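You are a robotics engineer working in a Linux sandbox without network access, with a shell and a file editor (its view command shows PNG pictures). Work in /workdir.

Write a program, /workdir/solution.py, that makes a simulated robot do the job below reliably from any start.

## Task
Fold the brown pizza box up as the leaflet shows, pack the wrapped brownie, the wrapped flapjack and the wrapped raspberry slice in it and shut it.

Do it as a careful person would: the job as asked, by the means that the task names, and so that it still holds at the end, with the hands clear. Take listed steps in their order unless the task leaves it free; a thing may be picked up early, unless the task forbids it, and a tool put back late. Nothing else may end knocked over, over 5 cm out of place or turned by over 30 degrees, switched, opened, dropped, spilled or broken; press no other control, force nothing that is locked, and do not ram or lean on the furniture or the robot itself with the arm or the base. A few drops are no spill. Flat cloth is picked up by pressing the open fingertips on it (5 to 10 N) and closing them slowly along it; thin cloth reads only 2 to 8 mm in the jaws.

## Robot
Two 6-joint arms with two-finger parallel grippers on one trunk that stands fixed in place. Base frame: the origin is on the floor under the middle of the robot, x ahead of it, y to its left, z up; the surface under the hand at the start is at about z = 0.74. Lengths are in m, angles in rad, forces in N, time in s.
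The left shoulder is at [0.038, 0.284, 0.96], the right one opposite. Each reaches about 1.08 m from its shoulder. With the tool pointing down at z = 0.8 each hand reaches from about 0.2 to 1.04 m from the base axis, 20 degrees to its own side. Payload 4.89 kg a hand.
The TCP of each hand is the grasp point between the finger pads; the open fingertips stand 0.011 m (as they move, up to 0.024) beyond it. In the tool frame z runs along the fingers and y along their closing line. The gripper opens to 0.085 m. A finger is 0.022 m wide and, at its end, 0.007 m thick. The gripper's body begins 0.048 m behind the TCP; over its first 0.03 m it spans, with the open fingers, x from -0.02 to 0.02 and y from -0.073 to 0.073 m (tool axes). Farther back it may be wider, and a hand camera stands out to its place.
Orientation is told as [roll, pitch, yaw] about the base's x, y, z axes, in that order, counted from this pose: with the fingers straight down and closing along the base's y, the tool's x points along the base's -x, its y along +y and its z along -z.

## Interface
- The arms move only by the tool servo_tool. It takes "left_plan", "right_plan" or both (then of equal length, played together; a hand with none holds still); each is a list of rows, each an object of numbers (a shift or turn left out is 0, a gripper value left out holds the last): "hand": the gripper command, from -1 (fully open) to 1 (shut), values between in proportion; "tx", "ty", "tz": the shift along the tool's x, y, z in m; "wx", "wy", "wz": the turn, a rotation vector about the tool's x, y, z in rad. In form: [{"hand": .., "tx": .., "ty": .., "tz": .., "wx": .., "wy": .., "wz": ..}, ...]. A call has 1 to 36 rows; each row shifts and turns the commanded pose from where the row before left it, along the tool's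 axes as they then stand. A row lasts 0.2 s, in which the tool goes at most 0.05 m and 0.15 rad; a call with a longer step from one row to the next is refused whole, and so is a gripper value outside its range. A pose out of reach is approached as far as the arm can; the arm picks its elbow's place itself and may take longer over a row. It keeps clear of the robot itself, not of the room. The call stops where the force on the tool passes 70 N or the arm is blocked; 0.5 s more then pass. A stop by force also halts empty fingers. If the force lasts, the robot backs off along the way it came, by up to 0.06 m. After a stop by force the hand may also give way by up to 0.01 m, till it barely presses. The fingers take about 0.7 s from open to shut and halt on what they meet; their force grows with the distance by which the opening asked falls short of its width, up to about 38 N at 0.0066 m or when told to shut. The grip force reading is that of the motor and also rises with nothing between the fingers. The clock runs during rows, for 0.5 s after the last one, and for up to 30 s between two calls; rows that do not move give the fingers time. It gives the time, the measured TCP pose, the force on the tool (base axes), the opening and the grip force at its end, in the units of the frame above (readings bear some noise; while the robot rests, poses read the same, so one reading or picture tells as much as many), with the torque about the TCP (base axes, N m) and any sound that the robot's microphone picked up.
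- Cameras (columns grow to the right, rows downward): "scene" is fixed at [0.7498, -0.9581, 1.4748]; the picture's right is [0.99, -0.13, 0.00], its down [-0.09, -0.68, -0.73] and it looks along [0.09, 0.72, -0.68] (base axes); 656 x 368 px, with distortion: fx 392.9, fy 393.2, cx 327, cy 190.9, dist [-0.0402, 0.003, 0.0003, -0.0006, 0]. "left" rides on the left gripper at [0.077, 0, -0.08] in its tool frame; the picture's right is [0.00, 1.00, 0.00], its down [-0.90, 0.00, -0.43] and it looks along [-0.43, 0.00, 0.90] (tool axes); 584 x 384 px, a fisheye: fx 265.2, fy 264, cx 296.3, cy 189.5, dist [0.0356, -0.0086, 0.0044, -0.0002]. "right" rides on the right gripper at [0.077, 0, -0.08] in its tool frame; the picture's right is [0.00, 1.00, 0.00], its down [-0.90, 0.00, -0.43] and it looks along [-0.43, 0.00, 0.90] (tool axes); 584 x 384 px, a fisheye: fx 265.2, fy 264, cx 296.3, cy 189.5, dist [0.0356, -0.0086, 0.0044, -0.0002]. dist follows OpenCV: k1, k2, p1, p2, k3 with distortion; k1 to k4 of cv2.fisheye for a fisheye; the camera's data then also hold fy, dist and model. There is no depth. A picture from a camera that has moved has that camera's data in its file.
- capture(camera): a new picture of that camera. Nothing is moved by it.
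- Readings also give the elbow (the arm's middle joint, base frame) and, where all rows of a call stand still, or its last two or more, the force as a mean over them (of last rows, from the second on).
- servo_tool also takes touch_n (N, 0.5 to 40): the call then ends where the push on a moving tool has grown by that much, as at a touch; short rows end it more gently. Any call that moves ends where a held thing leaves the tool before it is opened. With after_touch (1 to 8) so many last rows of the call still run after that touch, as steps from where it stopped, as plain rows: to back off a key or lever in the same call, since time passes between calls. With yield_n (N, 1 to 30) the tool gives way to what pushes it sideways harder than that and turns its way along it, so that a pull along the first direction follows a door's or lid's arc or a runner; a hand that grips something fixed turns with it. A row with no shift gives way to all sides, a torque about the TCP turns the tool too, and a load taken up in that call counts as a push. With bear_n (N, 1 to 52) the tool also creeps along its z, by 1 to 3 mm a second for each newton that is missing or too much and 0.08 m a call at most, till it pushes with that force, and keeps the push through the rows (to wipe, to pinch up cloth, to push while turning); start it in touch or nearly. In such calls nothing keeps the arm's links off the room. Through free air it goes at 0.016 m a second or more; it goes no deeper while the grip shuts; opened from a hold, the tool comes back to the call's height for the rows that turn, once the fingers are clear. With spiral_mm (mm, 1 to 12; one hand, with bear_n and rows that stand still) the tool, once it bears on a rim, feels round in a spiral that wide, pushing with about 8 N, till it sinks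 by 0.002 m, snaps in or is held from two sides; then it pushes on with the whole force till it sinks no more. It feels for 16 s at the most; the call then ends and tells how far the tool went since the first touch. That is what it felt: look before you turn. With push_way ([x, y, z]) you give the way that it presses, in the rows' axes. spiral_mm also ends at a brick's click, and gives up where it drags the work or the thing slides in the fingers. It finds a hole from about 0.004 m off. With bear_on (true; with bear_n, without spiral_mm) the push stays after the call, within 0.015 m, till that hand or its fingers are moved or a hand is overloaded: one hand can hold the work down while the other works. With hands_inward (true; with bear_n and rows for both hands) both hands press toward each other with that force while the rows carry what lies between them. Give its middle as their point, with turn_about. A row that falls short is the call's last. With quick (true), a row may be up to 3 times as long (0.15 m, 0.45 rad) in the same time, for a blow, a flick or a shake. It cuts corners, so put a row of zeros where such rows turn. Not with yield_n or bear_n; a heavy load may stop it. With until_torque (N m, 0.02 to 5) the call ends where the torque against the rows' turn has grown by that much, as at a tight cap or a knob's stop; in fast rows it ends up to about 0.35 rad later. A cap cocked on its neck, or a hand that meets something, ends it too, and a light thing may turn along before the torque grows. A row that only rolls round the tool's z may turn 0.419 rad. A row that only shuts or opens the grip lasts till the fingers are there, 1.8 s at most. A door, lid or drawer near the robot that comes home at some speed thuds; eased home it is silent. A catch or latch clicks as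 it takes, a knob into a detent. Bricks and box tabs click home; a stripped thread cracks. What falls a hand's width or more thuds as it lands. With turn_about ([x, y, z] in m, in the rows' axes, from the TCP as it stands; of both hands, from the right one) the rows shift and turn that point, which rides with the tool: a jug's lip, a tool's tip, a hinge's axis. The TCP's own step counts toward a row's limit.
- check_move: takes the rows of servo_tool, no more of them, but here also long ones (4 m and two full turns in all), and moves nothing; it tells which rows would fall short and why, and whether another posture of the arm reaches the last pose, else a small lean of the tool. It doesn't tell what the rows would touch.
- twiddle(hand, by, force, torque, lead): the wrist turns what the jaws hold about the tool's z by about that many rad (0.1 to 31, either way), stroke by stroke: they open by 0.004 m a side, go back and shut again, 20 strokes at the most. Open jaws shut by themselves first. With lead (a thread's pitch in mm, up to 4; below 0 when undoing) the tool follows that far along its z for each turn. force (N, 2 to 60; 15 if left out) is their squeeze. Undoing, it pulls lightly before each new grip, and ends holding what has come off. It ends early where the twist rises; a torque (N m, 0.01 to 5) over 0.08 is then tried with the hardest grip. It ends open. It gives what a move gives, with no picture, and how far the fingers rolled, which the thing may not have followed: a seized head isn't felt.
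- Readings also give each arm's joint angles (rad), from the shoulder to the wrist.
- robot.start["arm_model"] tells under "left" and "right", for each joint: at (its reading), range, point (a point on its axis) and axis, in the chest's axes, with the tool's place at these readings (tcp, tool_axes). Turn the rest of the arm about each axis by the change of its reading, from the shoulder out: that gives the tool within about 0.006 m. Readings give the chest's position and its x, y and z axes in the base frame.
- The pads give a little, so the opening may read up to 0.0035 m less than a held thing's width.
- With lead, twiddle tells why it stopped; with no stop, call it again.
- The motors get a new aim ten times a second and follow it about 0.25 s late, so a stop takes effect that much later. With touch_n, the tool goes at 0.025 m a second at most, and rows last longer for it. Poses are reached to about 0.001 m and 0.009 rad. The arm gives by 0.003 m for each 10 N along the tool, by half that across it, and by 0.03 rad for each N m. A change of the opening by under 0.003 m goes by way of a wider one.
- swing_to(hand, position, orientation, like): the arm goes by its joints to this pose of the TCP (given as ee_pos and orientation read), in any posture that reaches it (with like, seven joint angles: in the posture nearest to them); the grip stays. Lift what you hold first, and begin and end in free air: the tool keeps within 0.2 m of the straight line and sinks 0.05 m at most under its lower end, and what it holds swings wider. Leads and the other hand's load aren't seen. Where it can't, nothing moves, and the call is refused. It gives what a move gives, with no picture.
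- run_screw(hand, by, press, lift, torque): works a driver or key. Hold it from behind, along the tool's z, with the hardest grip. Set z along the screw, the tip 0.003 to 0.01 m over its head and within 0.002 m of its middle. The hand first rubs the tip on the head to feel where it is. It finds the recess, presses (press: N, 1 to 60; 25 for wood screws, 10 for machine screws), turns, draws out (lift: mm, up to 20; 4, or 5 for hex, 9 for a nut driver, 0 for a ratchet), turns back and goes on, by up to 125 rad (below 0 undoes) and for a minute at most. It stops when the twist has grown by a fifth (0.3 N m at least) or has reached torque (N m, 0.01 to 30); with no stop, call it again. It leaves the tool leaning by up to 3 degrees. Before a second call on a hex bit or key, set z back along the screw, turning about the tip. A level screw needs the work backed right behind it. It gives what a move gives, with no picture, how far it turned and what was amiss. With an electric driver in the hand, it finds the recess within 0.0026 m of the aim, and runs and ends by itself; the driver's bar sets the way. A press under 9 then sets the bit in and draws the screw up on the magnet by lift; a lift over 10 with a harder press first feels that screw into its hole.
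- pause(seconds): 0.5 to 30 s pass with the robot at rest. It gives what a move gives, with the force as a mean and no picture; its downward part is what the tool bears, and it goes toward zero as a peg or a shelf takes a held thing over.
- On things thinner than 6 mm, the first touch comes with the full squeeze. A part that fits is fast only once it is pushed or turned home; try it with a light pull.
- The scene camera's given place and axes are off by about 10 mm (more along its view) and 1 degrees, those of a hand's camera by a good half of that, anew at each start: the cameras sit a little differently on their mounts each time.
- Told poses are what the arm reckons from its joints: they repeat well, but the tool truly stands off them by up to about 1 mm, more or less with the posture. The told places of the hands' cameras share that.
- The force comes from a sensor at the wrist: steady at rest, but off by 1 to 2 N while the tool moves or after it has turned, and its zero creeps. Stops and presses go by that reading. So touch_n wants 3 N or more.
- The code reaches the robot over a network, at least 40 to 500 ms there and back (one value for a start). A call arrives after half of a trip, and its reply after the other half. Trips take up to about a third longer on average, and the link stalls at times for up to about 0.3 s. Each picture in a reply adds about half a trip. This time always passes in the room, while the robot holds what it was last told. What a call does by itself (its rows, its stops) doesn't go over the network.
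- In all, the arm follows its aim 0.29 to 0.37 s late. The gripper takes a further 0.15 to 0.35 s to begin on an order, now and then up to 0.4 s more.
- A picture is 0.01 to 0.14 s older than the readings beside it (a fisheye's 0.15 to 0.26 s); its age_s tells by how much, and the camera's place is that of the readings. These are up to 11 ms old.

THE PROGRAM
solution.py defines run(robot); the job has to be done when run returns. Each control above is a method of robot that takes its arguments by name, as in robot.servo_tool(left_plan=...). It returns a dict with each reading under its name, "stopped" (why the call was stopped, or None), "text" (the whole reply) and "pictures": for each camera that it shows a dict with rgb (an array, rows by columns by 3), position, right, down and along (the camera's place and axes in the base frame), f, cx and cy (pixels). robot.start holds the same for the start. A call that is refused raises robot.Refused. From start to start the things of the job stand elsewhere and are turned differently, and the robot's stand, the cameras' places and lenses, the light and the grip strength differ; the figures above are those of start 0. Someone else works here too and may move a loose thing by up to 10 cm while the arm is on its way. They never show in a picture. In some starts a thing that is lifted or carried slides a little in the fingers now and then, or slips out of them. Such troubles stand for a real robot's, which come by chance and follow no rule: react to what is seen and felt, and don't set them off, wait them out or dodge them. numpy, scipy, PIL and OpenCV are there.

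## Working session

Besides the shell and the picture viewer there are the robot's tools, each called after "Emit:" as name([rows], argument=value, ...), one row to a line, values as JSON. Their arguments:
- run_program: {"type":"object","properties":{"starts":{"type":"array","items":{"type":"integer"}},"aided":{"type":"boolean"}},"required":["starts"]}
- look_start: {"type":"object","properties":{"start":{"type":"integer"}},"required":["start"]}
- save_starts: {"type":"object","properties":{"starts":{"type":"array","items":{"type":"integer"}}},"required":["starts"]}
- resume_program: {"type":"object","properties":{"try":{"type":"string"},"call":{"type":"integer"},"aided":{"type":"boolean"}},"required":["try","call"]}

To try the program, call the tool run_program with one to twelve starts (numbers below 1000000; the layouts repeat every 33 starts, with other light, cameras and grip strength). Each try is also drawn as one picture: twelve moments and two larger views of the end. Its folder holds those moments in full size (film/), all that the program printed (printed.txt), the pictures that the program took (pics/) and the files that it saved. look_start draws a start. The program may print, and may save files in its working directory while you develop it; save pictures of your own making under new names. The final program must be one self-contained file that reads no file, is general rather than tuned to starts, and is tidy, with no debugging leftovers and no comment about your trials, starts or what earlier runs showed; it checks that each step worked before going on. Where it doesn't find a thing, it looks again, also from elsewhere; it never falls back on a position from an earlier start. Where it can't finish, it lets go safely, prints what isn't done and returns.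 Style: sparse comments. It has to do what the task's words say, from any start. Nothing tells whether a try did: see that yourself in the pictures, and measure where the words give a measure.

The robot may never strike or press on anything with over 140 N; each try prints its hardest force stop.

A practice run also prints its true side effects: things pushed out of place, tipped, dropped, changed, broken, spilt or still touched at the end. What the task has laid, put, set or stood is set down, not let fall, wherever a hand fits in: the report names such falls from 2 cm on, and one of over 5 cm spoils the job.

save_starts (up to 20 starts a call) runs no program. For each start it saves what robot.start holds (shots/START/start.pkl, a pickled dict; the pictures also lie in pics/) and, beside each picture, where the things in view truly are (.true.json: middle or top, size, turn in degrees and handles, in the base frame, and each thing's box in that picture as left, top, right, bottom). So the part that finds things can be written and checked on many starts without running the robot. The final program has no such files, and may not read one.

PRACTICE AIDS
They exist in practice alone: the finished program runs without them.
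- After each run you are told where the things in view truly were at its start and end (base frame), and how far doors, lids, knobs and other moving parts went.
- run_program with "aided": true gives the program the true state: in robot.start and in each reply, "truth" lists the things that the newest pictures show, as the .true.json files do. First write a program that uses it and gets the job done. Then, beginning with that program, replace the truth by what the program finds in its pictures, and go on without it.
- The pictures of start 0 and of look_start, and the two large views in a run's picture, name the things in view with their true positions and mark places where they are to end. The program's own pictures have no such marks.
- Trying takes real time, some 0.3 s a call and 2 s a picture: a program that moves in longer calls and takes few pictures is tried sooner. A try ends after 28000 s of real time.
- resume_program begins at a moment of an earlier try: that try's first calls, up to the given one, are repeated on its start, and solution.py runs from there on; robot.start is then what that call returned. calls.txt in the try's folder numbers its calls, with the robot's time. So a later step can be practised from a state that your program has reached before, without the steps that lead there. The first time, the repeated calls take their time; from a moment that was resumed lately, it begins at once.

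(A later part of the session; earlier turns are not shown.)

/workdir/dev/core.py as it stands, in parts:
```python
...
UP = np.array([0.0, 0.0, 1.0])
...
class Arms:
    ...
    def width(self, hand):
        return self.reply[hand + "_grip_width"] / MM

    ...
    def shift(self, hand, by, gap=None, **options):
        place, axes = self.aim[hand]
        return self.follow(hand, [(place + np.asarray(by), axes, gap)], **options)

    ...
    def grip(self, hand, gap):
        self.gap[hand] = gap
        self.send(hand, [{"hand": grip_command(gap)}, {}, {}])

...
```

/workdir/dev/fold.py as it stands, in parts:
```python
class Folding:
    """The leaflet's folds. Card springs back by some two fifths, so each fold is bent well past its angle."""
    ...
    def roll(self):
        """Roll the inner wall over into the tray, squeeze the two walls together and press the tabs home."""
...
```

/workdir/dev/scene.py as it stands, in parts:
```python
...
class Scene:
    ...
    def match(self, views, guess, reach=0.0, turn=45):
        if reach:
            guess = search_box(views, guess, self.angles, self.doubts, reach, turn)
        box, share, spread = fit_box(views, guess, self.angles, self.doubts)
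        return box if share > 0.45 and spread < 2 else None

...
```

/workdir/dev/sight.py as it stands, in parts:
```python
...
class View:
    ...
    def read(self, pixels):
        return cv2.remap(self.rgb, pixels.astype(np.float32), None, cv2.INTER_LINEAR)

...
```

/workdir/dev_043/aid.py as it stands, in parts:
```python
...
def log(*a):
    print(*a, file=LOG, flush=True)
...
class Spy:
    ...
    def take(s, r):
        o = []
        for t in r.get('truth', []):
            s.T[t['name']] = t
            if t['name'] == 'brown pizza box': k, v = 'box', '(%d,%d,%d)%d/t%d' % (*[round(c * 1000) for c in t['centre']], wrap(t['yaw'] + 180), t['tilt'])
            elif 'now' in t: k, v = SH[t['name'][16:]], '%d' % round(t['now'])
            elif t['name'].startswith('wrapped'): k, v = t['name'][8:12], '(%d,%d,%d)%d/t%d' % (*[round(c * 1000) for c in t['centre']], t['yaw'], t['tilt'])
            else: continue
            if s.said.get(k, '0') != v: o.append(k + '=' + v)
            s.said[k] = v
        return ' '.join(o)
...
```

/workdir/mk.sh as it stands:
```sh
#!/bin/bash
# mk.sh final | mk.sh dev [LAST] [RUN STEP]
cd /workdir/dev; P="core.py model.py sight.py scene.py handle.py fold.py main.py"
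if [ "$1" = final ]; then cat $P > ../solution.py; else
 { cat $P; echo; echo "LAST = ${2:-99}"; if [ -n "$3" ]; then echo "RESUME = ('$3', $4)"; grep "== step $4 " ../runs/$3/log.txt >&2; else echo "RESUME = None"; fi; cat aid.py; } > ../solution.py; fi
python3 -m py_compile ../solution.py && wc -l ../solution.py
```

```bash
cd /workdir && awk '/^== step 8/,/^== step 10/' runs/049_start526/log.txt | grep -v "^   fit" | cut -c1-170 | grep -vE "overlook|let_go|^   bar|look p|nudge" | head -130
```

```text
== step 8 fold the front wall up () call 235 real 682
#244 467s front.pry.travel L(0.7,168.6,73.5) F(-0,-0,-0) w85
#245 468s front.pry.travel L(-0.7,167.9,73.4) F(-0,0,-1) w85
#249 474s front.pry.lower L(-1.0,167.6,5.8) F(-0,-0,1) w85
#250 475s front.pry L(-0.6,161.0,2.1) F(-1,13,4) w86
#251 478s front.pry L(-0.3,142.1,41.1) F(-1,12,9) w86 box=(747,-74,741)0/t0 IW=35 WT=15
#252 484s front L(-0.9,37.4,66.0) F(0,-1,0) w85 FW=3 WT=1 IW=47
#254 487s front L(-1.9,105.4,107.4) F(-0,-1,0) w85
#255 491s confirm.watch.travel L(-2.1,200.5,189.5) F(0,-1,1) w85
#256 492s confirm.watch.travel L(-0.1,199.6,190.0) F(1,-1,1) w85
   angle front 0.0 true 3.1
!! Could not fold the front wall up yet: the front stands at only 0 degrees.
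#275 520s front.watch.travel L(-0.5,164.8,190.3) F(0,-1,1) w85
#276 524s front.hold.travel R(-0.2,-49.1,68.6) F(-1,-0,-0) w85
#277 524s front.hold.travel R(0.4,-47.8,68.1) F(0,-0,-0) w85
#281 527s front.hold R(0.2,-47.8,68.0) F(-0,-0,-0) w85
#282 530s front.hold.lower R(-0.1,-47.5,6.3) F(0,-0,1) w85
#283 532s front.hold.bear R(0.8,-47.2,5.0) F(-9,-0,44) w86
#291 549s front.pry.travel L(-0.1,168.4,73.0) F(-0,-0,1) w85
#295 554s front.pry.lower L(0.4,168.1,4.9) F(0,-1,-1) w85 box=(748,-74,741)0/t0
#296 555s front.pry L(0.5,156.8,2.4) F(0,3,3) w85
#297 556s front.pry L(0.6,152.1,2.5) F(-0,3,4) w85
#298 557s front.pry L(0.8,146.9,2.6) F(0,3,3) w85
#299 558s front.pry L(0.8,141.8,2.4) F(0,3,4) w85
#300 559s front.pry L(0.8,137.7,2.3) F(0,5,5) w86 WT=2 FW=2 IW=51
#301 560s front.pry L(0.5,132.3,2.8) F(0,5,6) w86 FW=0 WT=3 IW=59
#302 563s front.pry L(0.1,122.6,19.5) F(0,1,-1) w85 FW=10 WT=5 IW=60 RBE=89
#303 569s front L(0.4,38.7,66.3) F(1,2,2) w85 IW=85 WT=10 FW=74
#305 573s front L(0.3,105.6,106.8) F(-0,-0,-1) w85 IW=47 WT=3 FW=38
#306 576s confirm.watch.travel L(0.7,199.7,188.7) F(0,-1,0) w85
#307 577s confirm.watch.travel L(0.0,201.0,190.6) F(1,-1,0) w85
   angle front 36.0 true 38.2
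== step 9 lock the inner wall () call 310 real 882
#311 583s roll.travel L(-45.8,214.8,101.2) F(0,-0,0) w47
#312 584s roll L(-46.0,214.7,47.1) F(0,0,-0) w47
#313 589s roll L(-45.7,81.8,60.7) F(-0,1,1) w47 IW=69 WT=7 FW=90
#314 590s roll L(-46.2,78.7,48.3) F(1,1,1) w48 WT=10 IW=84
#315 592s roll L(-46.0,79.6,40.0) F(1,-1,3) w45 WT=11 IW=96 FW=89
#316 594s roll L(-45.9,82.1,32.6) F(-0,-1,2) w39 IW=112 LFE=91
#317 595s roll L(-46.3,84.5,27.1) F(-1,-2,2) w32 RFE=90 IW=126 FW=90 RS=86 LS=86 LFE=90
#318 596s roll L(-46.5,86.2,24.4) F(1,-8,4) w26 WT=18 IW=128
#319 598s roll L(-46.2,89.5,21.7) F(1,-6,2) w20 WT=35 IW=124 RS=87 LS=87
#320 600s roll L(-46.5,92.8,19.0) F(1,-5,5) w13 WT=49 IW=123
#321 602s roll L(-46.3,93.8,16.5) F(2,-2,4) w11 IW=121 WT=56 RS=88 LS=88
#322 603s roll.rise.shift R(-1.7,-47.0,62.6) F(-0,-0,-0) w85 IW=120
#323 604s roll.rise.settle R(-1.5,-46.9,62.8) F(0,-1,-0) w85 WT=57
#324 606s roll.thumb.travel R(63.9,87.5,72.7) F(-0,-0,0) w0
#325 607s roll.thumb.travel R(64.3,88.5,71.8) F(-0,-0,0) w0 WT=58
#326 608s roll.thumb R(64.2,88.6,59.7) F(0,-0,0) w0
#327 609s roll.thumb R(64.3,88.4,55.3) F(-0,0,3) w0
#328 610s roll.thumb R(64.3,88.5,55.0) F(-2,-1,9) w0
#329 611s roll.thumb R(64.2,88.6,54.8) F(-4,-1,15) w0 box=(748,-74,742)0/t0 IW=119 WT=59
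#330 613s roll.thumb R(64.6,88.6,54.1) F(-0,-3,3) w0 box=(749,-72,742)1/t0 IW=114 WT=61 BW=-1 stop 1 (left hand): the held thing left the tool;  one
#331 614s roll.thumb R(64.9,88.9,53.9) F(-5,-3,18) w0 box=(751,-73,742)2/t0 IW=118 WT=62 BW=0
#332 615s roll.thumb R(64.8,89.0,53.8) F(-4,-4,24) w0 box=(751,-73,742)1/t0 IW=117
#333 616s roll.thumb R(64.9,89.1,53.6) F(-6,-4,29) w0 WT=63 BW=-1
#334 617s roll.thumb R(64.7,89.1,53.4) F(-7,-5,34) w0 IW=116 WT=64
#335 618s roll.thumb R(65.1,88.9,52.9) F(-8,-6,38) w0 box=(751,-73,742)2/t0 IW=111 WT=69
#336 619s roll.thumb R(63.9,88.7,89.0) F(0,-1,-0) w0 box=(749,-75,742)1/t0 IW=107 WT=73 BW=0
#337 622s roll.grip L(-47.5,93.6,15.0) F(1,-1,-0) w40 box=(747,-65,742)0/t0 RFE=89 IW=96 FW=87 WT=51 LFE=89
#338 623s roll.rise.shift L(-46.9,93.8,106.6) F(0,-0,-1) w40 box=(739,-57,807)3/t23 FW=86 WT=46 BW=2 LID=2
#339 624s roll.settle L(-47.0,93.8,106.6) F(0,0,-2) w40
!! Could not lock the inner wall yet: the tabs did not click into their slots.
#354 646s roll.watch.travel L(-0.1,199.8,190.2) F(0,-0,1) w85
#355 650s roll.hold.travel R(-0.3,-48.4,68.8) F(0,-1,0) w85
#359 653s roll.hold R(-0.1,-48.5,69.5) F(-0,-0,0) w85
#360 656s roll.hold.lower R(-0.6,-48.3,6.8) F(-0,0,0) w85
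#361 658s roll.hold.bear R(0.7,-48.1,5.1) F(-9,2,46) w86
#362 662s roll.travel L(-44.8,213.7,100.8) F(-0,0,-0) w47
#363 663s roll.travel L(-45.7,214.0,101.7) F(-0,-1,-1) w47
#364 664s roll L(-46.3,214.3,47.5) F(0,0,-0) w47
#365 669s roll L(-46.2,82.2,64.7) F(-3,5,8) w48 IW=69 RFE=96 WT=45 FW=63 LFE=94
#366 671s roll L(-44.9,78.8,50.8) F(2,2,3) w52 RFE=91 IW=63 FW=81 LFE=92
#367 673s roll L(-44.5,80.0,41.5) F(1,0,4) w48 RFE=89 WT=46 IW=73 FW=84 LFE=89
#368 675s roll L(-44.9,80.7,35.2) F(3,-3,6) w43 WT=45 IW=90 FW=86 LS=87 RS=87
#369 677s roll L(-45.1,84.8,28.3) F(0,-1,3) w37 RFE=90 WT=56 IW=104 FW=89 LS=88 RS=88 LFE=90
#370 678s roll L(-45.1,87.7,26.5) F(1,-1,7) w34 WT=62 IW=108 FW=90
#371 680s roll L(-45.2,90.1,25.1) F(2,-2,6) w35 WT=65 IW=112
#372 681s roll L(-45.0,92.0,21.4) F(2,-4,7) w36 WT=67 IW=113
#373 682s roll L(-45.1,92.2,19.6) F(3,-3,7) w37
#374 683s roll.rise.shift R(-1.2,-48.3,62.9) F(0,0,-0) w85 box=(742,-68,741)3/t0 WT=66
#375 684s roll.rise.settle R(-1.2,-48.3,62.9) F(0,0,-0) w85
#376 687s roll.thumb.travel R(65.2,86.9,72.5) F(0,-0,-0) w0 box=(742,-67,741)3/t0 IW=114 LW=0
#377 688s roll.thumb.travel R(63.2,88.6,71.4) F(0,0,0) w0
#378 690s roll.thumb R(63.8,88.1,60.3) F(0,-0,-0) w0
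#379 691s roll.thumb R(63.9,88.5,57.3) F(-1,-0,5) w0
#380 692s roll.thumb R(64.0,88.4,56.8) F(-4,-1,12) w0 IW=112 WT=68
#381 693s roll.thumb R(63.9,88.2,55.8) F(-5,-2,17) w0 IW=106 WT=74
#382 694s roll.thumb R(64.1,87.9,55.5) F(-6,-3,20) w0 box=(742,-67,742)3/t0 WT=80 IW=100 LS=89 RS=89 heard: click, click
#383 695s roll.thumb R(64.0,88.0,55.4) F(-8,-3,25) w0
#384 696s roll.thumb R(64.2,87.9,55.2) F(-9,-3,30) w0 WT=82 IW=98
#385 696s roll.thumb R(64.4,87.9,54.3) F(-10,-3,35) w0 box=(743,-67,742)4/t0 WT=89 IW=91
#386 698s roll.thumb R(63.7,89.2,89.9) F(0,0,-0) w0 WT=90
#387 701s roll.grip L(-45.6,93.1,19.4) F(-0,2,4) w48 box=(742,-64,741)3/t0 WT=88
#388 704s roll.rise.shift L(-46.7,94.5,107.5) F(-0,0,-1) w40 box=(742,-64,742)3/t0 FW=89
#389 705s roll.settle L(-46.8,94.5,107.6) F(0,0,-1) w40
#390 708s roll.watch.travel L(-0.3,199.8,189.4) F(0,-1,1) w85
#391 710s roll.thumb.travel R(-10.4,89.4,71.7) F(0,-0,0) w0
#392 711s roll.thumb.travel R(-9.5,87.9,71.7) F(-0,0,0) w0
#393 712s roll.thumb R(-9.6,88.1,60.1) F(0,0,0) w0
#394 713s roll.thumb R(-9.4,87.7,53.8) F(-0,-0,1) w0
#395 714s roll.thumb R(-9.3,87.7,53.5) F(-2,-1,8) w0 box=(742,-64,741)3/t0
#396 715s roll.thumb R(-9.2,87.9,53.3) F(-3,-1,11) w0
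#397 716s roll.thumb R(-9.4,88.1,53.2) F(-4,-1,17) w0 box=(742,-64,742)3/t0
#398 717s roll.thumb R(-9.4,88.2,53.0) F(-6,-2,23) w0 WT=89 FW=90
#399 718s roll.thumb R(-9.3,88.2,52.8) F(-8,-2,28) w0 WT=91 IW=90
#400 719s roll.thumb R(-9.2,88.4,52.5) F(-9,-3,32) w0 WT=92 IW=89 BW=-1
#401 720s roll.thumb R(-9.0,88.5,52.2) F(-11,-3,38) w0 WT=93 IW=87 RS=90 LS=90
#402 721s roll.thumb R(-10.1,88.3,90.3) F(0,-0,-0) w0 IW=86 BW=0
#403 723s roll.watch.travel R(-0.8,-165.4,190.5) F(-0,1,0) w85
#404 724s roll.watch.travel R(0.4,-164.3,189.3) F(-0,1,1) w85
== step 10 fold the wings up (-1,) call 407 real 1107
```

```bash
cd /workdir && cat > tmp/roll.py <<'EOF'
import glob,re,sys
for f in sorted(glob.glob('/workdir/runs/0*/log.txt')):
    n=int(f.split('/')[3][:3])
    if n<int(sys.argv[1]): continue
    st={}; inroll=False; out=[]
    L=open(f).read().split('\n'); lastL=None; pre=None; click=None; fmax=0
    for i,l in enumerate(L):
        for k,v in re.findall(r'\b(WT|IW|FW|RS|LS|RFE|LFE)=(-?\d+)',l): st[k]=int(v)
        if re.match(r'#\d+ \d+s roll L',l):
            lastL=re.search(r'L\(.*?w\d+',l)[0]; pre=dict(st); click=None; fmax=0; act=True
        m=re.match(r'#\d+ \d+s roll.thumb R\((\d+).*F\(.*,(-?\d+)\)',l)
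        if m and pre:
            fmax=max(fmax,int(m[2]))
            if 'click' in l and click is None: click=(int(m[2]),st['WT'],l.count('click'))
            mx=st['WT'] if fmax==int(m[2]) else mx
        if 'roll.grip' in l and pre:
            print(f.split('/')[3].ljust(16),lastL.ljust(40),'WT',pre['WT'],'IW',pre['IW'],'FW',pre['FW'],'click',click,'max',fmax,mx); pre=None
EOF
python3 tmp/roll.py 37
```

```text
Traceback (most recent call last):
  File "/workdir/tmp/roll.py", line 17, in <module>
    print(f.split('/')[3].ljust(16),lastL.ljust(40),'WT',pre['WT'],'IW',pre['IW'],'FW',pre['FW'],'click',click,'max',fmax,mx); pre=None
                                                                                                                          ^^
NameError: name 'mx' is not defined. Did you mean: 'm'?
```

```bash
cd /workdir && sed -i "s/fmax=0$/fmax=0; mx=0/; s/roll.thumb R/roll(?:.thumb)? R/" tmp/roll.py && python3 tmp/roll.py 37
```

```text
037_start22      L(-45.6,92.4,16.4) F(0,-5,4) w10         WT 56 IW 121 FW 90 click (25, 80, 2) max 742 83
037_start3       L(-45.8,93.3,17.2) F(-1,0,7) w12         WT 54 IW 121 FW 90 click (742, 80, 2) max 743 84
039_start3       L(-45.8,93.0,16.1) F(1,-2,4) w11         WT 57 IW 121 FW 90 click (742, 82, 2) max 743 86
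040_start12      L(-46.2,93.3,17.8) F(-1,1,8) w12         WT 52 IW 122 FW 90 click (742, 81, 2) max 742 91
040_start32      L(-46.2,94.2,12.3) F(-1,0,-4) w11        WT 56 IW 121 FW 90 click (742, 81, 2) max 743 90
040_start6       L(-45.9,93.3,15.4) F(1,-3,2) w10         WT 57 IW 121 FW 90 click (23, 82, 2) max 742 82
040_start7       L(-46.3,93.4,15.3) F(-1,6,4) w12         WT 54 IW 122 FW 90 click (742, 80, 2) max 743 86
042_start14      L(-45.0,93.6,18.2) F(0,1,8) w11          WT 55 IW 121 FW 90 click (742, 82, 2) max 743 85
042_start16      L(-45.5,92.0,19.7) F(-3,1,10) w12        WT 53 IW 122 FW 90 click (742, 81, 2) max 742 90
042_start18      L(-44.7,94.4,18.2) F(1,3,7) w11          WT 54 IW 121 FW 90 click (22, 81, 2) max 743 90
042_start19      L(-46.0,94.4,16.6) F(-3,2,8) w11         WT 56 IW 121 FW 90 click (22, 80, 2) max 743 90
042_start23      L(-46.1,92.0,17.6) F(-2,-1,6) w11        WT 54 IW 122 FW 90 click (742, 80, 2) max 743 81
044_start0       L(-45.7,93.5,18.3) F(-2,4,11) w11        WT 55 IW 121 FW 90 click (742, 80, 2) max 743 89
044_start1       L(-45.5,92.1,18.4) F(-1,-0,8) w11        WT 55 IW 122 FW 90 click (34, 81, 2) max 743 61
044_start2       L(-45.4,93.2,17.9) F(-1,1,9) w12         WT 53 IW 122 FW 90 click None max 742 67
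044_start2       L(-44.0,91.5,19.1) F(-2,-6,9) w40        WT 63 IW 117 FW 90 click (742, 80, 2) max 742 90
047_start108     L(-45.6,93.7,14.8) F(0,3,0) w11          WT 55 IW 121 FW 90 click (3, 81, 2) max 743 91
047_start142     L(-46.4,93.0,16.3) F(-0,-1,7) w10        WT 56 IW 121 FW 90 click (742, 81, 2) max 742 81
047_start176     L(-45.1,93.9,18.0) F(-0,2,8) w11         WT 54 IW 122 FW 90 click (742, 80, 2) max 742 80
047_start211     L(-45.4,93.9,17.6) F(-2,0,9) w11         WT 55 IW 121 FW 90 click (35, 80, 2) max 743 63
047_start246     L(-45.9,92.5,18.5) F(-1,0,8) w12         WT 52 IW 122 FW 90 click (742, 81, 2) max 743 91
047_start281     L(-45.6,92.8,17.7) F(-2,2,7) w11         WT 55 IW 121 FW 90 click (27, 81, 2) max 743 64
047_start317     L(-46.1,93.7,16.9) F(0,-0,7) w11         WT 56 IW 121 FW 90 click (26, 80, 2) max 742 88
047_start351     L(-45.5,93.6,18.1) F(-2,-0,12) w11       WT 55 IW 121 FW 90 click (742, 80, 2) max 742 85
047_start37      L(-45.1,92.5,16.3) F(1,-4,3) w10         WT 56 IW 121 FW 90 click (742, 80, 2) max 743 90
047_start387     L(-45.2,92.9,16.2) F(-1,-4,7) w10        WT 56 IW 121 FW 90 click (21, 80, 2) max 742 90
047_start421     L(-45.1,94.1,16.6) F(-0,-1,4) w12        WT 55 IW 121 FW 90 click (20, 81, 2) max 743 90
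049_start500     L(-45.3,92.8,17.3) F(0,1,9) w12          WT 53 IW 121 FW 90 click (21, 81, 2) max 743 85
049_start503     L(-46.4,93.0,16.3) F(-2,-1,2) w11        WT 55 IW 121 FW 90 click (742, 80, 2) max 743 80
049_start521     L(-45.5,92.7,18.1) F(0,0,7) w11          WT 55 IW 121 FW 90 click (742, 81, 2) max 743 82
049_start522     L(-45.4,91.8,17.7) F(-0,-2,5) w11        WT 54 IW 122 FW 90 click (742, 80, 2) max 743 84
049_start523     L(-46.4,92.0,14.9) F(1,-6,2) w10         WT 56 IW 122 FW 91 click None max 742 66
049_start523     L(-44.7,89.1,19.1) F(1,-15,7) w12        WT 60 IW 119 FW 90 click None max 742 68
049_start523     L(-45.7,86.2,21.1) F(2,-19,10) w13       WT 63 IW 117 FW 90 click None max 743 70
049_start523     L(-44.8,89.8,21.3) F(3,-8,10) w36        WT 68 IW 112 FW 90 click (742, 80, 2) max 742 80
049_start524     L(-45.2,91.8,17.9) F(-1,-2,7) w11        WT 55 IW 121 FW 90 click (742, 81, 2) max 742 81
049_start525     L(-45.3,91.4,18.1) F(1,-2,6) w12         WT 54 IW 122 FW 90 click (742, 81, 2) max 743 91
049_start526     L(-46.3,93.8,16.5) F(2,-2,4) w11         WT 56 IW 121 FW 90 click None max 742 73
049_start526     L(-45.1,92.2,19.6) F(3,-3,7) w37         WT 67 IW 113 FW 90 click (742, 80, 2) max 742 89
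```

```bash
cd /workdir && python3 - <<'EOF'
s=open('tmp/roll.py').read()
s=s.replace(r"R\((\d+).*F\(.*,(-?\d+)\)",r"R\((\d+).*? F\([^,]*,[^,]*,(-?\d+)\)")
open('tmp/roll.py','w').write(s)
EOF
python3 tmp/roll.py 37; grep -E "roll" runs/044_start2/log.txt | cut -c1-150 | sed -n 8,28p;  grep -E "roll" runs/049_start525/log.txt | cut -c1-150 | sed -n 8,28p
```

```text
037_start22      L(-45.6,92.4,16.4) F(0,-5,4) w10         WT 56 IW 121 FW 90 click (25, 80, 2) max 30 83
037_start3       L(-45.8,93.3,17.2) F(-1,0,7) w12         WT 54 IW 121 FW 90 click (2, 80, 2) max 36 90
039_start3       L(-45.8,93.0,16.1) F(1,-2,4) w11         WT 57 IW 121 FW 90 click (24, 82, 2) max 33 86
040_start12      L(-46.2,93.3,17.8) F(-1,1,8) w12         WT 52 IW 122 FW 90 click (4, 81, 2) max 34 90
040_start32      L(-46.2,94.2,12.3) F(-1,0,-4) w11        WT 56 IW 121 FW 90 click (26, 81, 2) max 35 90
040_start6       L(-45.9,93.3,15.4) F(1,-3,2) w10         WT 57 IW 121 FW 90 click (23, 82, 2) max 32 87
040_start7       L(-46.3,93.4,15.3) F(-1,6,4) w12         WT 54 IW 122 FW 90 click (26, 80, 2) max 36 86
042_start14      L(-45.0,93.6,18.2) F(0,1,8) w11          WT 55 IW 121 FW 90 click (28, 82, 2) max 35 85
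042_start16      L(-45.5,92.0,19.7) F(-3,1,10) w12        WT 53 IW 122 FW 90 click (22, 81, 2) max 34 90
042_start18      L(-44.7,94.4,18.2) F(1,3,7) w11          WT 54 IW 121 FW 90 click (22, 81, 2) max 37 90
042_start19      L(-46.0,94.4,16.6) F(-3,2,8) w11         WT 56 IW 121 FW 90 click (22, 80, 2) max 35 90
042_start23      L(-46.1,92.0,17.6) F(-2,-1,6) w11        WT 54 IW 122 FW 90 click (33, 80, 2) max 38 81
044_start0       L(-45.7,93.5,18.3) F(-2,4,11) w11        WT 55 IW 121 FW 90 click (24, 80, 2) max 33 89
044_start1       L(-45.5,92.1,18.4) F(-1,-0,8) w11        WT 55 IW 122 FW 90 click (34, 81, 2) max 34 81
044_start2       L(-45.4,93.2,17.9) F(-1,1,9) w12         WT 53 IW 122 FW 90 click None max 38 70
044_start2       L(-44.0,91.5,19.1) F(-2,-6,9) w40        WT 63 IW 117 FW 90 click (26, 80, 2) max 34 89
047_start108     L(-45.6,93.7,14.8) F(0,3,0) w11          WT 55 IW 121 FW 90 click (3, 81, 2) max 36 91
047_start142     L(-46.4,93.0,16.3) F(-0,-1,7) w10        WT 56 IW 121 FW 90 click (27, 81, 2) max 34 88
047_start176     L(-45.1,93.9,18.0) F(-0,2,8) w11         WT 54 IW 122 FW 90 click (27, 80, 2) max 35 90
047_start211     L(-45.4,93.9,17.6) F(-2,0,9) w11         WT 55 IW 121 FW 90 click (35, 80, 2) max 35 80
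047_start246     L(-45.9,92.5,18.5) F(-1,0,8) w12         WT 52 IW 122 FW 90 click (5, 81, 2) max 35 91
047_start281     L(-45.6,92.8,17.7) F(-2,2,7) w11         WT 55 IW 121 FW 90 click (27, 81, 2) max 37 84
047_start317     L(-46.1,93.7,16.9) F(0,-0,7) w11         WT 56 IW 121 FW 90 click (26, 80, 2) max 32 88
047_start351     L(-45.5,93.6,18.1) F(-2,-0,12) w11       WT 55 IW 121 FW 90 click (27, 80, 2) max 36 83
047_start37      L(-45.1,92.5,16.3) F(1,-4,3) w10         WT 56 IW 121 FW 90 click (1, 80, 2) max 35 90
047_start387     L(-45.2,92.9,16.2) F(-1,-4,7) w10        WT 56 IW 121 FW 90 click (21, 80, 2) max 34 90
047_start421     L(-45.1,94.1,16.6) F(-0,-1,4) w12        WT 55 IW 121 FW 90 click (20, 81, 2) max 34 90
049_start500     L(-45.3,92.8,17.3) F(0,1,9) w12          WT 53 IW 121 FW 90 click (21, 81, 2) max 35 91
049_start503     L(-46.4,93.0,16.3) F(-2,-1,2) w11        WT 55 IW 121 FW 90 click (20, 80, 2) max 34 88
049_start521     L(-45.5,92.7,18.1) F(0,0,7) w11          WT 55 IW 121 FW 90 click (23, 81, 2) max 36 87
049_start522     L(-45.4,91.8,17.7) F(-0,-2,5) w11        WT 54 IW 122 FW 90 click (4, 80, 2) max 37 91
049_start523     L(-46.4,92.0,14.9) F(1,-6,2) w10         WT 56 IW 122 FW 91 click None max 36 70
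049_start523     L(-44.7,89.1,19.1) F(1,-15,7) w12        WT 60 IW 119 FW 90 click None max 36 70
049_start523     L(-45.7,86.2,21.1) F(2,-19,10) w13       WT 63 IW 117 FW 90 click None max 38 70
049_start523     L(-44.8,89.8,21.3) F(3,-8,10) w36        WT 68 IW 112 FW 90 click (23, 80, 2) max 38 88
049_start524     L(-45.2,91.8,17.9) F(-1,-2,7) w11        WT 55 IW 121 FW 90 click (20, 81, 2) max 37 81
049_start525     L(-45.3,91.4,18.1) F(1,-2,6) w12         WT 54 IW 122 FW 90 click (24, 81, 2) max 38 91
049_start526     L(-46.3,93.8,16.5) F(2,-2,4) w11         WT 56 IW 121 FW 90 click None max 38 69
049_start526     L(-45.1,92.2,19.6) F(3,-3,7) w37         WT 67 IW 113 FW 90 click (20, 80, 2) max 35 89
#274 574s roll L(-45.1,83.6,27.3) F(0,4,-1) w32 RFE=90 WT=9 IW=126 FW=90 RS=86 LS=86 LFE=90 stop 2 (left hand): the held thing left the tool;  one
#275 576s roll L(-45.4,83.1,28.5) F(3,-1,3) w33 IW=124 RS=85 LS=85
#276 577s roll L(-45.7,85.2,25.7) F(3,1,3) w28 WT=15 IW=127 RS=86 LS=86 stop 2 (left hand): the held thing left the tool;  one
#277 578s roll L(-45.6,85.7,25.3) F(2,-1,5) w27 WT=17
#278 579s roll L(-45.7,87.7,23.8) F(2,-3,5) w22 WT=27 IW=126
#279 581s roll L(-45.8,91.3,19.5) F(-0,-2,7) w15 WT=45 IW=123 RS=87 LS=87
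#280 583s roll L(-45.4,93.2,17.9) F(-1,1,9) w12 WT=53 IW=122 RS=88 LS=88
#281 585s roll.rise.shift R(-2.8,-45.0,61.3) F(-1,-1,-1) w85 IW=121 WT=55
#282 586s roll.rise.settle R(-2.7,-45.0,61.5) F(-1,-0,-1) w85 WT=56
#283 588s roll.thumb.travel R(63.9,87.3,72.0) F(-1,-0,1) w0 box=(752,-77,741)2/t0 IW=120
#284 590s roll.thumb R(64.4,87.3,59.8) F(-1,0,0) w0
#285 591s roll.thumb R(64.2,87.3,55.1) F(-1,-0,2) w0
#286 593s roll.thumb R(64.2,87.2,54.7) F(-3,-1,8) w0 WT=57
#287 594s roll.thumb R(64.3,87.4,54.4) F(-4,-2,14) w0 box=(752,-77,742)2/t0 IW=119 WT=58
#288 595s roll.thumb R(64.3,87.5,54.1) F(-5,-2,18) w0 box=(753,-77,742)2/t0 IW=118 WT=60
#289 596s roll.thumb R(64.2,87.3,53.3) F(-6,-2,22) w0 IW=109 WT=70 BW=-1
#290 597s roll.thumb R(64.4,87.4,53.2) F(-8,-3,27) w0
#291 598s roll.thumb R(64.6,87.4,53.1) F(-9,-3,33) w0 box=(753,-77,742)3/t1
#292 599s roll.thumb R(64.7,87.6,53.0) F(-10,-3,38) w0 box=(754,-77,742)3/t1
#293 601s roll.thumb R(64.3,87.7,90.6) F(-1,-0,-0) w0 box=(754,-77,742)3/t0 IW=112 WT=67 BW=0
#294 604s roll.grip L(-46.1,92.7,15.5) F(1,-1,-0) w39 box=(752,-68,741)2/t0 RFE=89 IW=97 FW=87 WT=50 LFE=89
#290 563s roll L(-45.1,84.2,25.4) F(0,-9,5) w26 WT=19 IW=127 LS=86
#291 564s roll L(-45.3,86.5,22.8) F(1,-10,5) w20 box=(744,-69,741)0/t0 WT=31 IW=126 RS=87 LS=87
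#292 565s roll L(-45.4,87.8,21.5) F(0,2,-0) w18 WT=38 IW=124 stop 1 (left hand): the held thing left the tool;  one
#293 566s roll L(-45.3,89.9,20.4) F(2,-6,4) w14 WT=46 IW=123
#294 568s roll L(-45.3,91.4,18.1) F(1,-2,6) w12 WT=54 IW=122 RS=88 LS=88
#295 569s roll.rise.shift R(-3.0,-48.4,63.4) F(-0,-0,0) w85 IW=121 WT=56
#296 570s roll.rise.settle R(-2.9,-48.3,63.3) F(-0,-0,0) w85 IW=120
#297 572s roll.thumb.travel R(64.3,88.1,72.5) F(-0,-0,0) w0 WT=57
#298 573s roll.thumb R(64.1,87.9,60.0) F(-0,-0,1) w0
#299 575s roll.thumb R(64.2,87.9,55.7) F(-1,-0,3) w0
#300 576s roll.thumb R(64.2,87.8,55.3) F(-2,-1,9) w0 WT=58
#301 577s roll.thumb R(64.4,88.0,54.8) F(-4,-2,13) w0 box=(744,-69,742)0/t0 IW=119 WT=59
#302 579s roll.thumb R(64.6,88.2,54.9) F(-1,-2,3) w0 box=(744,-69,742)1/t0 IW=116 WT=63 stop 1 (left hand): the held thing left the tool;  one
#303 580s roll.thumb R(64.8,88.7,53.9) F(-3,-3,21) w0 box=(745,-69,742)1/t0 IW=110 WT=70 BW=-1
#304 581s roll.thumb R(65.1,88.5,52.9) F(-4,-4,24) w0 box=(745,-69,742)1/t1 IW=100 WT=81 LS=89 RS=89 heard: click, click
#305 582s roll.thumb R(65.1,88.6,52.9) F(-5,-4,28) w0 box=(745,-69,743)1/t1
#306 583s roll.thumb R(65.2,88.4,52.5) F(-7,-5,33) w0 box=(745,-69,742)1/t1 IW=96 WT=84
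#307 584s roll.thumb R(65.4,88.6,51.5) F(-8,-5,38) w0 box=(745,-69,743)1/t1 IW=90 WT=91
#308 585s roll.thumb R(64.1,88.6,88.8) F(-0,-0,0) w0 box=(746,-69,742)1/t0 IW=89 BW=0
#309 588s roll.grip L(-46.4,92.0,16.1) F(-0,0,-0) w39 IW=90 FW=89 WT=90
#310 589s roll.rise.shift L(-46.2,93.0,107.7) F(0,0,-1) w39
```

```bash
cd /workdir && sed -i 's/cat aid.py; }/cat aid.py; [ -f hack.py ] \&\& cat hack.py; }/' mk.sh && sed -i "s/k, v = SH\[t\['name'\]\[16:\]\], '%d' % round(t\['now'\])/k = SH[t['name'][16:]]; v = '%.1f' % t['now'] if k in FINE else '%d' % round(t['now'])/; s/^SKIP = /FINE = ()\nSKIP = /" dev/aid.py && cat > dev/hack.py <<'EOF'
FINE = ('WT', 'IW', 'FW')
_thumb = Folding.thumb
def thumb2(self, x, newtons):
    arms = self.arms
    _thumb(self, x, newtons)
    if arms.clicks < 2:
        for gap in (5, 0):
            log('GAP', gap)
            arms.grip('left', gap)
            log(arms.reply['left_grasp_force'], arms.width('left'))
            _thumb(self, x, newtons)
            if arms.clicks >= 2: break
Folding.thumb = thumb2
EOF
./mk.sh dev 10 049_start523 9
```

```text
1507 ../solution.py== step 9 lock the inner wall () call 257 real 749
```

Emit:
resume_program(try="049_start523", call=257, aided=true)

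```text
start 523: the program ran to its end; ended at 613 s after 49 calls; force stops 0; side effects: none; picture: runs/050_start523/film.png
truly, at the start (base frame, m): brown pizza box middle [0.805, -0.194, 0.741], turned -163.0 degrees; wrapped brownie middle [0.945, 0.203, 0.751], turned 29.0 degrees; brown pizza box inside top [0.806, -0.196, 0.743], turned -163.0 degrees; wrapped flapjack middle [0.763, 0.089, 0.751], turned -91.0 degrees; wrapped raspberry slice middle [0.974, 0.069, 0.751], turned 172.0 degrees; brown pizza box right side middle [0.694, -0.229, 0.741], turned to 0.0 degrees (shut 90.0, open 0.0); brown pizza box right front ear middle [0.657, -0.112, 0.741], turned to -0.0 degrees (shut 90.0, open 0.0); brown pizza box right back ear middle [0.73, -0.345, 0.741], turned to 0.0 degrees (shut 90.0, open 0.0); brown pizza box front wall middle [0.769, -0.077, 0.741], turned to -0.0 degrees (shut 90.0, open 0.0); brown pizza box back wall middle [0.842, -0.311, 0.741], turned to -0.0 degrees (shut 90.0, open 0.0); brown pizza box wall top middle [0.76, -0.05, 0.741], turned to -0.0 degrees (shut 90.0, open 0.0); brown pizza box inner wall middle [0.752, -0.023, 0.741], turned to 0.0 degrees (shut 90.0, open 0.0); brown pizza box right lid wing middle [0.776, -0.458, 0.741], turned to 0.0 degrees (shut 90.0, open 0.0); brown pizza box left side middle [0.917, -0.159, 0.741], turned to 0.0 degrees (shut 90.0, open 0.0); brown pizza box lid middle [0.877, -0.422, 0.741], turned to 0.0 degrees (shut 90.0, open 0.0); brown pizza box left front ear middle [0.88, -0.042, 0.741], turned to -0.0 degrees (shut 90.0, open 0.0)
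truly, at the end (base frame, m): brown pizza box middle [0.751, -0.077, 0.742], turned -177.0 degrees; wrapped brownie middle [0.945, 0.203, 0.751], turned 29.0 degrees; brown pizza box inside top [0.751, -0.079, 0.743], turned -177.0 degrees; wrapped flapjack middle [0.681, 0.312, 0.751], turned 90.0 degrees; wrapped raspberry slice middle [0.974, 0.069, 0.751], turned 172.0 degrees; brown pizza box right lid wing middle [0.657, -0.325, 0.742], turned to 0.1 degrees (shut 90.0, open 0.0); brown pizza box right back ear middle [0.693, -0.172, 0.767], turned to 91.9 degrees (shut 90.0, open 0.0); brown pizza box lid middle [0.763, -0.316, 0.741], turned to 0.1 degrees (shut 90.0, open 0.0); brown pizza box lid flap middle [0.769, -0.428, 0.742], turned to 0.1 degrees (shut 90.0, open 0.0); brown pizza box right side middle [0.659, -0.082, 0.767], turned to 89.4 degrees (shut 90.0, open 0.0); brown pizza box back wall middle [0.757, -0.199, 0.742], turned to -0.1 degrees (shut 90.0, open 0.0)
truly, parts that move: brown pizza box right side turns from 90 (shut) to 0 (open) degrees: 0 at the start, -0.1 to 144.1 on the way, 89.4 at the end; brown pizza box right front ear turns from 90 (shut) to 0 (open) degrees: -0 at the start, -22.1 to 155.9 on the way, 89.6 at the end; brown pizza box right back ear turns from 90 (shut) to 0 (open) degrees: 0 at the start, -22.1 to 155.9 on the way, 91.9 at the end; brown pizza box front wall turns from 90 (shut) to 0 (open) degrees: -0 at the start, -0.1 to 90.6 on the way, 89.4 at the end; brown pizza box back wall turns from 90 (shut) to 0 (open) degrees: -0 at the start, -1 to 0.5 on the way, -0.1 at the end; brown pizza box wall top turns from 90 (shut) to 0 (open) degrees: -0 at the start, -0 to 91.2 on the way, 90.6 at the end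; brown pizza box inner wall turns from 90 (shut) to 0 (open) degrees: 0 at the start, 0 to 128.5 on the way, 88.6 at the end; brown pizza box right lid wing turns from 90 (shut) to 0 (open) degrees: 0 at the start, 0 to 0.1 on the way, 0.1 at the end
Not done: fold the wings up, fold the flap up, pack the brownie, pack the flapjack, pack the raspberry slice, raise the lid, bend the lid over, shut the lid.
```

```bash
cd /workdir; cut -c1-160 runs/050_start523/log.txt | head -45
```

```text
== step 9 lock the inner wall () call 258 real 0
#259 537s roll.travel L(-45.9,214.9,101.0) F(-0,-0,-0) w47
#260 538s roll L(-45.6,213.9,46.5) F(-0,0,-1) w47
#261 543s roll L(-46.5,81.6,59.5) F(0,2,1) w47 WT=8.0 IW=69.4 FW=90.6
#262 544s roll L(-45.5,78.3,48.2) F(0,1,2) w48 WT=10.6 IW=84.0
#263 546s roll L(-45.6,79.6,39.3) F(1,0,3) w45 WT=11.4 IW=98.3 FW=89.5
#264 548s roll L(-45.8,82.0,32.0) F(-0,0,2) w39 RFE=90 WT=11.5 IW=114.1 FW=87.4 LFE=89
#265 550s roll L(-46.1,83.6,25.9) F(3,-3,1) w32 IW=128.3 FW=90.0 LS=86 LFE=90
#266 552s roll L(-46.0,85.6,23.1) F(2,-8,2) w25 WT=22.3 IW=128.5 FW=90.4 RS=87 LS=87
#267 554s roll L(-46.0,88.6,20.7) F(1,-8,2) w20 WT=35.5 IW=126.6 FW=90.5
#268 556s roll L(-46.1,92.0,18.0) F(1,-7,4) w13 IW=123.4 WT=51.6 FW=90.6 RS=88 LS=88
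#269 557s roll L(-46.1,92.1,14.6) F(1,-6,3) w10 IW=121.7 WT=56.2
#270 559s roll.rise.shift R(-1.5,-47.5,62.8) F(-0,-0,-0) w85 box=(749,-77,741)3/t0 IW=120.3 FW=90.5
#271 560s roll.rise.settle R(-1.6,-47.6,62.7) F(-0,-0,0) w85
#272 562s thumb2.thumb.travel R(64.2,88.3,72.2) F(0,0,0) w0 box=(749,-77,742)3/t0 IW=120.2 WT=56.3
#273 564s roll.thumb2.thumb R(64.1,88.3,60.6) F(-0,0,1) w0 box=(749,-77,741)3/t0
#274 565s roll.thumb2.thumb R(63.9,88.0,54.9) F(-0,-0,0) w0
#275 566s roll.thumb2.thumb R(64.1,88.2,54.4) F(-2,-1,7) w0 IW=120.1 FW=90.4 WT=56.4
#276 567s roll.thumb2.thumb R(64.0,88.3,54.3) F(-4,-1,12) w0 box=(750,-77,742)3/t0 IW=119.9 WT=56.8
#277 568s roll.thumb2.thumb R(64.0,88.5,54.1) F(-4,-1,16) w0 IW=119.4 WT=57.5
#278 570s roll.thumb2.thumb R(64.6,88.5,53.6) F(-6,-2,21) w0 box=(750,-77,742)3/t1 IW=117.2 WT=62.5 BW=-1
#279 571s roll.thumb2.thumb R(64.8,88.7,53.4) F(-8,-2,27) w0 box=(751,-77,742)3/t1 IW=116.9 WT=62.7
#280 572s roll.thumb2.thumb R(64.9,88.7,53.3) F(-9,-3,30) w0 box=(751,-77,743)3/t1 IW=115.6 FW=90.3 WT=64.2
#281 573s roll.thumb2.thumb R(64.9,88.1,51.6) F(-11,-4,34) w0 IW=99.7 FW=89.8 WT=80.8 LS=89 RS=89 heard: click, click
#282 574s roll.thumb2.thumb R(64.1,87.8,90.6) F(-0,0,0) w0 box=(750,-78,742)3/t0 FW=89.6 BW=0
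#283 577s roll.grip L(-45.9,95.2,15.7) F(1,-0,-1) w40 box=(750,-77,741)3/t0 IW=99.9 FW=89.5 WT=79.2
#284 579s roll.rise.shift L(-45.4,95.2,107.3) F(1,-1,-1) w40
#285 580s roll.settle L(-45.6,95.1,107.1) F(1,-0,-1) w40
#286 584s roll.watch.travel L(-0.0,199.9,190.2) F(1,-11,1) w85
#287 585s thumb2.thumb.travel R(-9.8,88.6,72.9) F(-0,-0,0) w0
#288 586s thumb2.thumb.travel R(-9.9,88.0,71.8) F(-1,-0,0) w0
#289 588s roll.thumb2.thumb R(-9.9,87.6,60.0) F(0,0,0) w0
#290 589s roll.thumb2.thumb R(-10.3,87.6,54.1) F(-0,0,0) w0
#291 590s roll.thumb2.thumb R(-10.1,87.6,52.5) F(-1,-0,6) w0 box=(750,-77,742)3/t0
#292 592s roll.thumb2.thumb R(-10.1,87.6,52.4) F(-3,-1,10) w0
#293 593s roll.thumb2.thumb R(-10.1,87.8,52.2) F(-4,-1,16) w0 FW=89.6
#294 594s roll.thumb2.thumb R(-10.0,87.9,52.1) F(-6,-2,22) w0
#295 595s roll.thumb2.thumb R(-10.0,87.9,51.6) F(-8,-2,27) w0 box=(751,-77,742)3/t0 WT=82.5 IW=96.9 FW=89.5
#296 596s roll.thumb2.thumb R(-9.9,87.9,51.2) F(-10,-3,31) w0 WT=85.7 IW=94.8 BW=-1
#297 597s roll.thumb2.thumb R(-9.5,88.0,50.4) F(-12,-3,37) w0 WT=91.2 IW=89.3 FW=89.6
#298 598s roll.thumb2.thumb R(-9.8,87.6,89.6) F(-0,0,0) w0 WT=90.6 IW=88.6 FW=89.4 BW=0
#299 600s roll.watch.travel R(-0.1,-165.2,189.9) F(-1,1,-1) w85
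#301 602s roll.check.look p301_l
#302 602s roll.check.look p302_r
   fit n2 (750.8,-75.9)2.8 q0.94 s0.22 err [-0.2  1.1] -0.2
```

```bash
cd /workdir && cat > dev/hack.py <<'EOF'
FINE = ('WT', 'IW', 'FW')
_thumb = Folding.thumb
def thumb2(self, x, newtons):
    arms = self.arms
    if x > 0:
        for gap in (4,):
            arms.grip('left', gap)
            log('GAP', gap, arms.reply['left_grasp_force'], arms.width('left'))
        for i in range(4):
            arms.shift('left', -0.002 * UP)
    _thumb(self, x, newtons)
Folding.thumb = thumb2
EOF
./mk.sh dev 10 049_start523 9
```

```text
1506 ../solution.py== step 9 lock the inner wall () call 257 real 749
```

Emit:
resume_program(try="049_start523", call=257, aided=true)

```text
start 523: the program ran to its end; ended at 622 s after 56 calls; force stops 0; side effects: none; picture: runs/051_start523/film.png
truly, at the start (base frame, m): brown pizza box middle [0.805, -0.194, 0.741], turned -163.0 degrees; wrapped brownie middle [0.945, 0.203, 0.751], turned 29.0 degrees; brown pizza box inside top [0.806, -0.196, 0.743], turned -163.0 degrees; wrapped flapjack middle [0.763, 0.089, 0.751], turned -91.0 degrees; wrapped raspberry slice middle [0.974, 0.069, 0.751], turned 172.0 degrees; brown pizza box right side middle [0.694, -0.229, 0.741], turned to 0.0 degrees (shut 90.0, open 0.0); brown pizza box right front ear middle [0.657, -0.112, 0.741], turned to -0.0 degrees (shut 90.0, open 0.0); brown pizza box right back ear middle [0.73, -0.345, 0.741], turned to 0.0 degrees (shut 90.0, open 0.0); brown pizza box front wall middle [0.769, -0.077, 0.741], turned to -0.0 degrees (shut 90.0, open 0.0); brown pizza box back wall middle [0.842, -0.311, 0.741], turned to -0.0 degrees (shut 90.0, open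 0.0); brown pizza box wall top middle [0.76, -0.05, 0.741], turned to -0.0 degrees (shut 90.0, open 0.0); brown pizza box inner wall middle [0.752, -0.023, 0.741], turned to 0.0 degrees (shut 90.0, open 0.0); brown pizza box right lid wing middle [0.776, -0.458, 0.741], turned to 0.0 degrees (shut 90.0, open 0.0); brown pizza box left side middle [0.917, -0.159, 0.741], turned to 0.0 degrees (shut 90.0, open 0.0); brown pizza box lid middle [0.877, -0.422, 0.741], turned to 0.0 degrees (shut 90.0, open 0.0); brown pizza box left front ear middle [0.88, -0.042, 0.741], turned to -0.0 degrees (shut 90.0, open 0.0)
truly, at the end (base frame, m): brown pizza box middle [0.751, -0.076, 0.742], turned -177.0 degrees; wrapped brownie middle [0.945, 0.203, 0.751], turned 29.0 degrees; brown pizza box inside top [0.751, -0.078, 0.743], turned -177.0 degrees; wrapped flapjack middle [0.681, 0.312, 0.751], turned 90.0 degrees; wrapped raspberry slice middle [0.974, 0.069, 0.751], turned 172.0 degrees; brown pizza box right lid wing middle [0.656, -0.324, 0.742], turned to 0.1 degrees (shut 90.0, open 0.0); brown pizza box right back ear middle [0.692, -0.172, 0.767], turned to 91.8 degrees (shut 90.0, open 0.0); brown pizza box lid middle [0.763, -0.315, 0.741], turned to 0.1 degrees (shut 90.0, open 0.0); brown pizza box lid flap middle [0.769, -0.427, 0.742], turned to 0.1 degrees (shut 90.0, open 0.0); brown pizza box right side middle [0.659, -0.081, 0.767], turned to 89.3 degrees (shut 90.0, open 0.0); brown pizza box back wall middle [0.757, -0.198, 0.742], turned to -0.1 degrees (shut 90.0, open 0.0)
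truly, parts that move: brown pizza box right side turns from 90 (shut) to 0 (open) degrees: 0 at the start, 0 to 89.3 on the way, 89.3 at the end; brown pizza box right front ear turns from 90 (shut) to 0 (open) degrees: -0 at the start, -0 to 92 on the way, 89.6 at the end; brown pizza box right back ear turns from 90 (shut) to 0 (open) degrees: 0 at the start, 0 to 91.9 on the way, 91.8 at the end; brown pizza box front wall turns from 90 (shut) to 0 (open) degrees: -0 at the start, -0 to 90.6 on the way, 89.4 at the end; brown pizza box back wall turns from 90 (shut) to 0 (open) degrees: -0 at the start, -0.8 to 0.5 on the way, -0.1 at the end; brown pizza box wall top turns from 90 (shut) to 0 (open) degrees: -0 at the start, -0 to 90.8 on the way, 90.1 at the end; brown pizza box inner wall turns from 90 (shut) to 0 (open) degrees: 0 at the start, 0 to 128.7 on the way, 89.1 at the end; brown pizza box right lid wing turns from 90 (shut) to 0 (open) degrees: 0 at the start, 0 to 0.1 on the way, 0.1 at the end
Not done: fold the wings up, fold the flap up, pack the brownie, pack the flapjack, pack the raspberry slice, raise the lid, bend the lid over, shut the lid.
```

```bash
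cd /workdir; cut -c1-160 runs/051_start523/log.txt | sed -n 10,48p
```

```text
#267 554s roll L(-45.9,88.9,21.6) F(2,-7,3) w20 WT=35.5 IW=126.6 FW=90.5
#268 556s roll L(-45.8,92.6,18.5) F(1,-8,4) w14 WT=51.7 IW=123.4 FW=90.6 RS=88 LS=88
#269 558s roll L(-45.8,92.4,15.7) F(0,-6,3) w10 IW=121.7 WT=56.7
#270 559s roll.rise.shift R(-1.5,-47.5,62.1) F(-0,-1,-0) w85 box=(750,-76,741)3/t0 IW=120.1 FW=90.5 WT=56.6
#271 560s roll.rise.settle R(-1.7,-47.3,63.2) F(-0,0,0) w85
#272 562s roll.thumb2.grip L(-45.0,95.3,13.3) F(1,-0,2) w9 box=(750,-77,741)3/t0 IW=120.4 WT=59.0
GAP 4 12.0 9.2
#273 564s roll.thumb2.shift L(-45.0,95.3,13.3) F(0,-1,4) w9 IW=120.1 WT=59.4
#274 564s roll.thumb2.shift L(-45.0,95.3,13.2) F(-1,0,8) w9 IW=119.8 WT=59.7
#275 566s roll.thumb2.shift L(-44.9,95.3,13.2) F(-2,1,12) w9 IW=119.5 WT=60.0
#276 567s roll.thumb2.shift L(-44.9,95.3,12.8) F(-2,2,15) w9 IW=119.2 WT=60.3
#277 569s thumb2.thumb.travel R(64.2,88.1,72.4) F(-0,0,0) w0 IW=119.0 WT=60.5
#278 570s roll.thumb2.thumb R(64.6,87.8,60.3) F(-0,0,1) w0 IW=118.9 WT=60.6
#279 572s roll.thumb2.thumb R(64.2,88.0,54.6) F(-0,0,1) w0
#280 573s roll.thumb2.thumb R(64.1,87.8,54.0) F(-1,-0,6) w0 IW=118.8 WT=60.7
#281 574s roll.thumb2.thumb R(64.1,87.9,53.7) F(-2,-1,12) w0 box=(750,-77,742)3/t0 IW=118.5 WT=61.0
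#282 575s roll.thumb2.thumb R(64.1,88.0,53.7) F(-4,-1,16) w0 IW=118.0 FW=90.4 WT=61.6
#283 576s roll.thumb2.thumb R(64.2,88.3,53.6) F(-5,-2,21) w0 IW=115.0 FW=90.3 WT=64.8
#284 577s roll.thumb2.thumb R(64.3,88.2,52.3) F(-8,-4,26) w0 IW=106.0 FW=90.0 WT=74.2
#285 578s roll.thumb2.thumb R(64.3,87.9,51.5) F(-10,-4,30) w0 IW=99.5 WT=80.9 LS=89 RS=89 heard: click, click
#286 579s roll.thumb2.thumb R(64.4,87.9,51.4) F(-10,-4,34) w0 IW=99.0 WT=81.5 BW=-1
#287 580s roll.thumb2.thumb R(64.3,88.1,90.4) F(-0,0,0) w0 box=(751,-77,742)3/t0 IW=98.5 WT=81.9 BW=0
#288 584s roll.grip L(-45.0,94.8,11.4) F(0,-1,-1) w40 box=(750,-76,742)3/t0 IW=98.6 FW=89.5 WT=80.5
#289 585s roll.rise.shift L(-46.1,94.9,106.8) F(1,-1,-1) w40
#290 586s roll.settle L(-46.1,94.8,106.8) F(1,-1,-1) w40
#291 590s roll.watch.travel L(-0.7,200.2,189.8) F(1,-10,1) w85
#292 591s roll.watch.travel L(0.9,200.0,189.9) F(1,-10,1) w85
#293 593s thumb2.thumb.travel R(-9.6,88.1,72.6) F(-0,0,1) w0
#294 595s roll.thumb2.thumb R(-9.9,88.1,60.3) F(-0,0,0) w0
#295 596s roll.thumb2.thumb R(-9.8,87.8,54.2) F(0,0,1) w0
#296 597s roll.thumb2.thumb R(-9.9,88.0,52.3) F(-1,-0,5) w0
#297 598s roll.thumb2.thumb R(-9.9,88.1,52.1) F(-3,-0,10) w0
#298 599s roll.thumb2.thumb R(-9.8,88.3,51.9) F(-4,-1,16) w0
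#299 600s roll.thumb2.thumb R(-9.7,88.4,51.9) F(-6,-2,20) w0
#300 601s roll.thumb2.thumb R(-9.6,88.6,51.5) F(-8,-2,25) w0 WT=82.0 IW=97.1
#301 602s roll.thumb2.thumb R(-9.6,88.4,51.0) F(-9,-3,30) w0 WT=86.9 IW=93.6 BW=-1
#302 604s roll.thumb2.thumb R(-9.5,88.3,50.4) F(-10,-3,35) w0 box=(751,-76,742)3/t0 WT=90.8 IW=89.7 FW=89.6
#303 605s roll.thumb2.thumb R(-9.4,88.1,89.5) F(-1,-0,-0) w0 WT=90.1 IW=89.1 FW=89.4 BW=0
#304 607s roll.watch.travel R(-0.5,-164.9,190.2) F(-0,1,-0) w85
```

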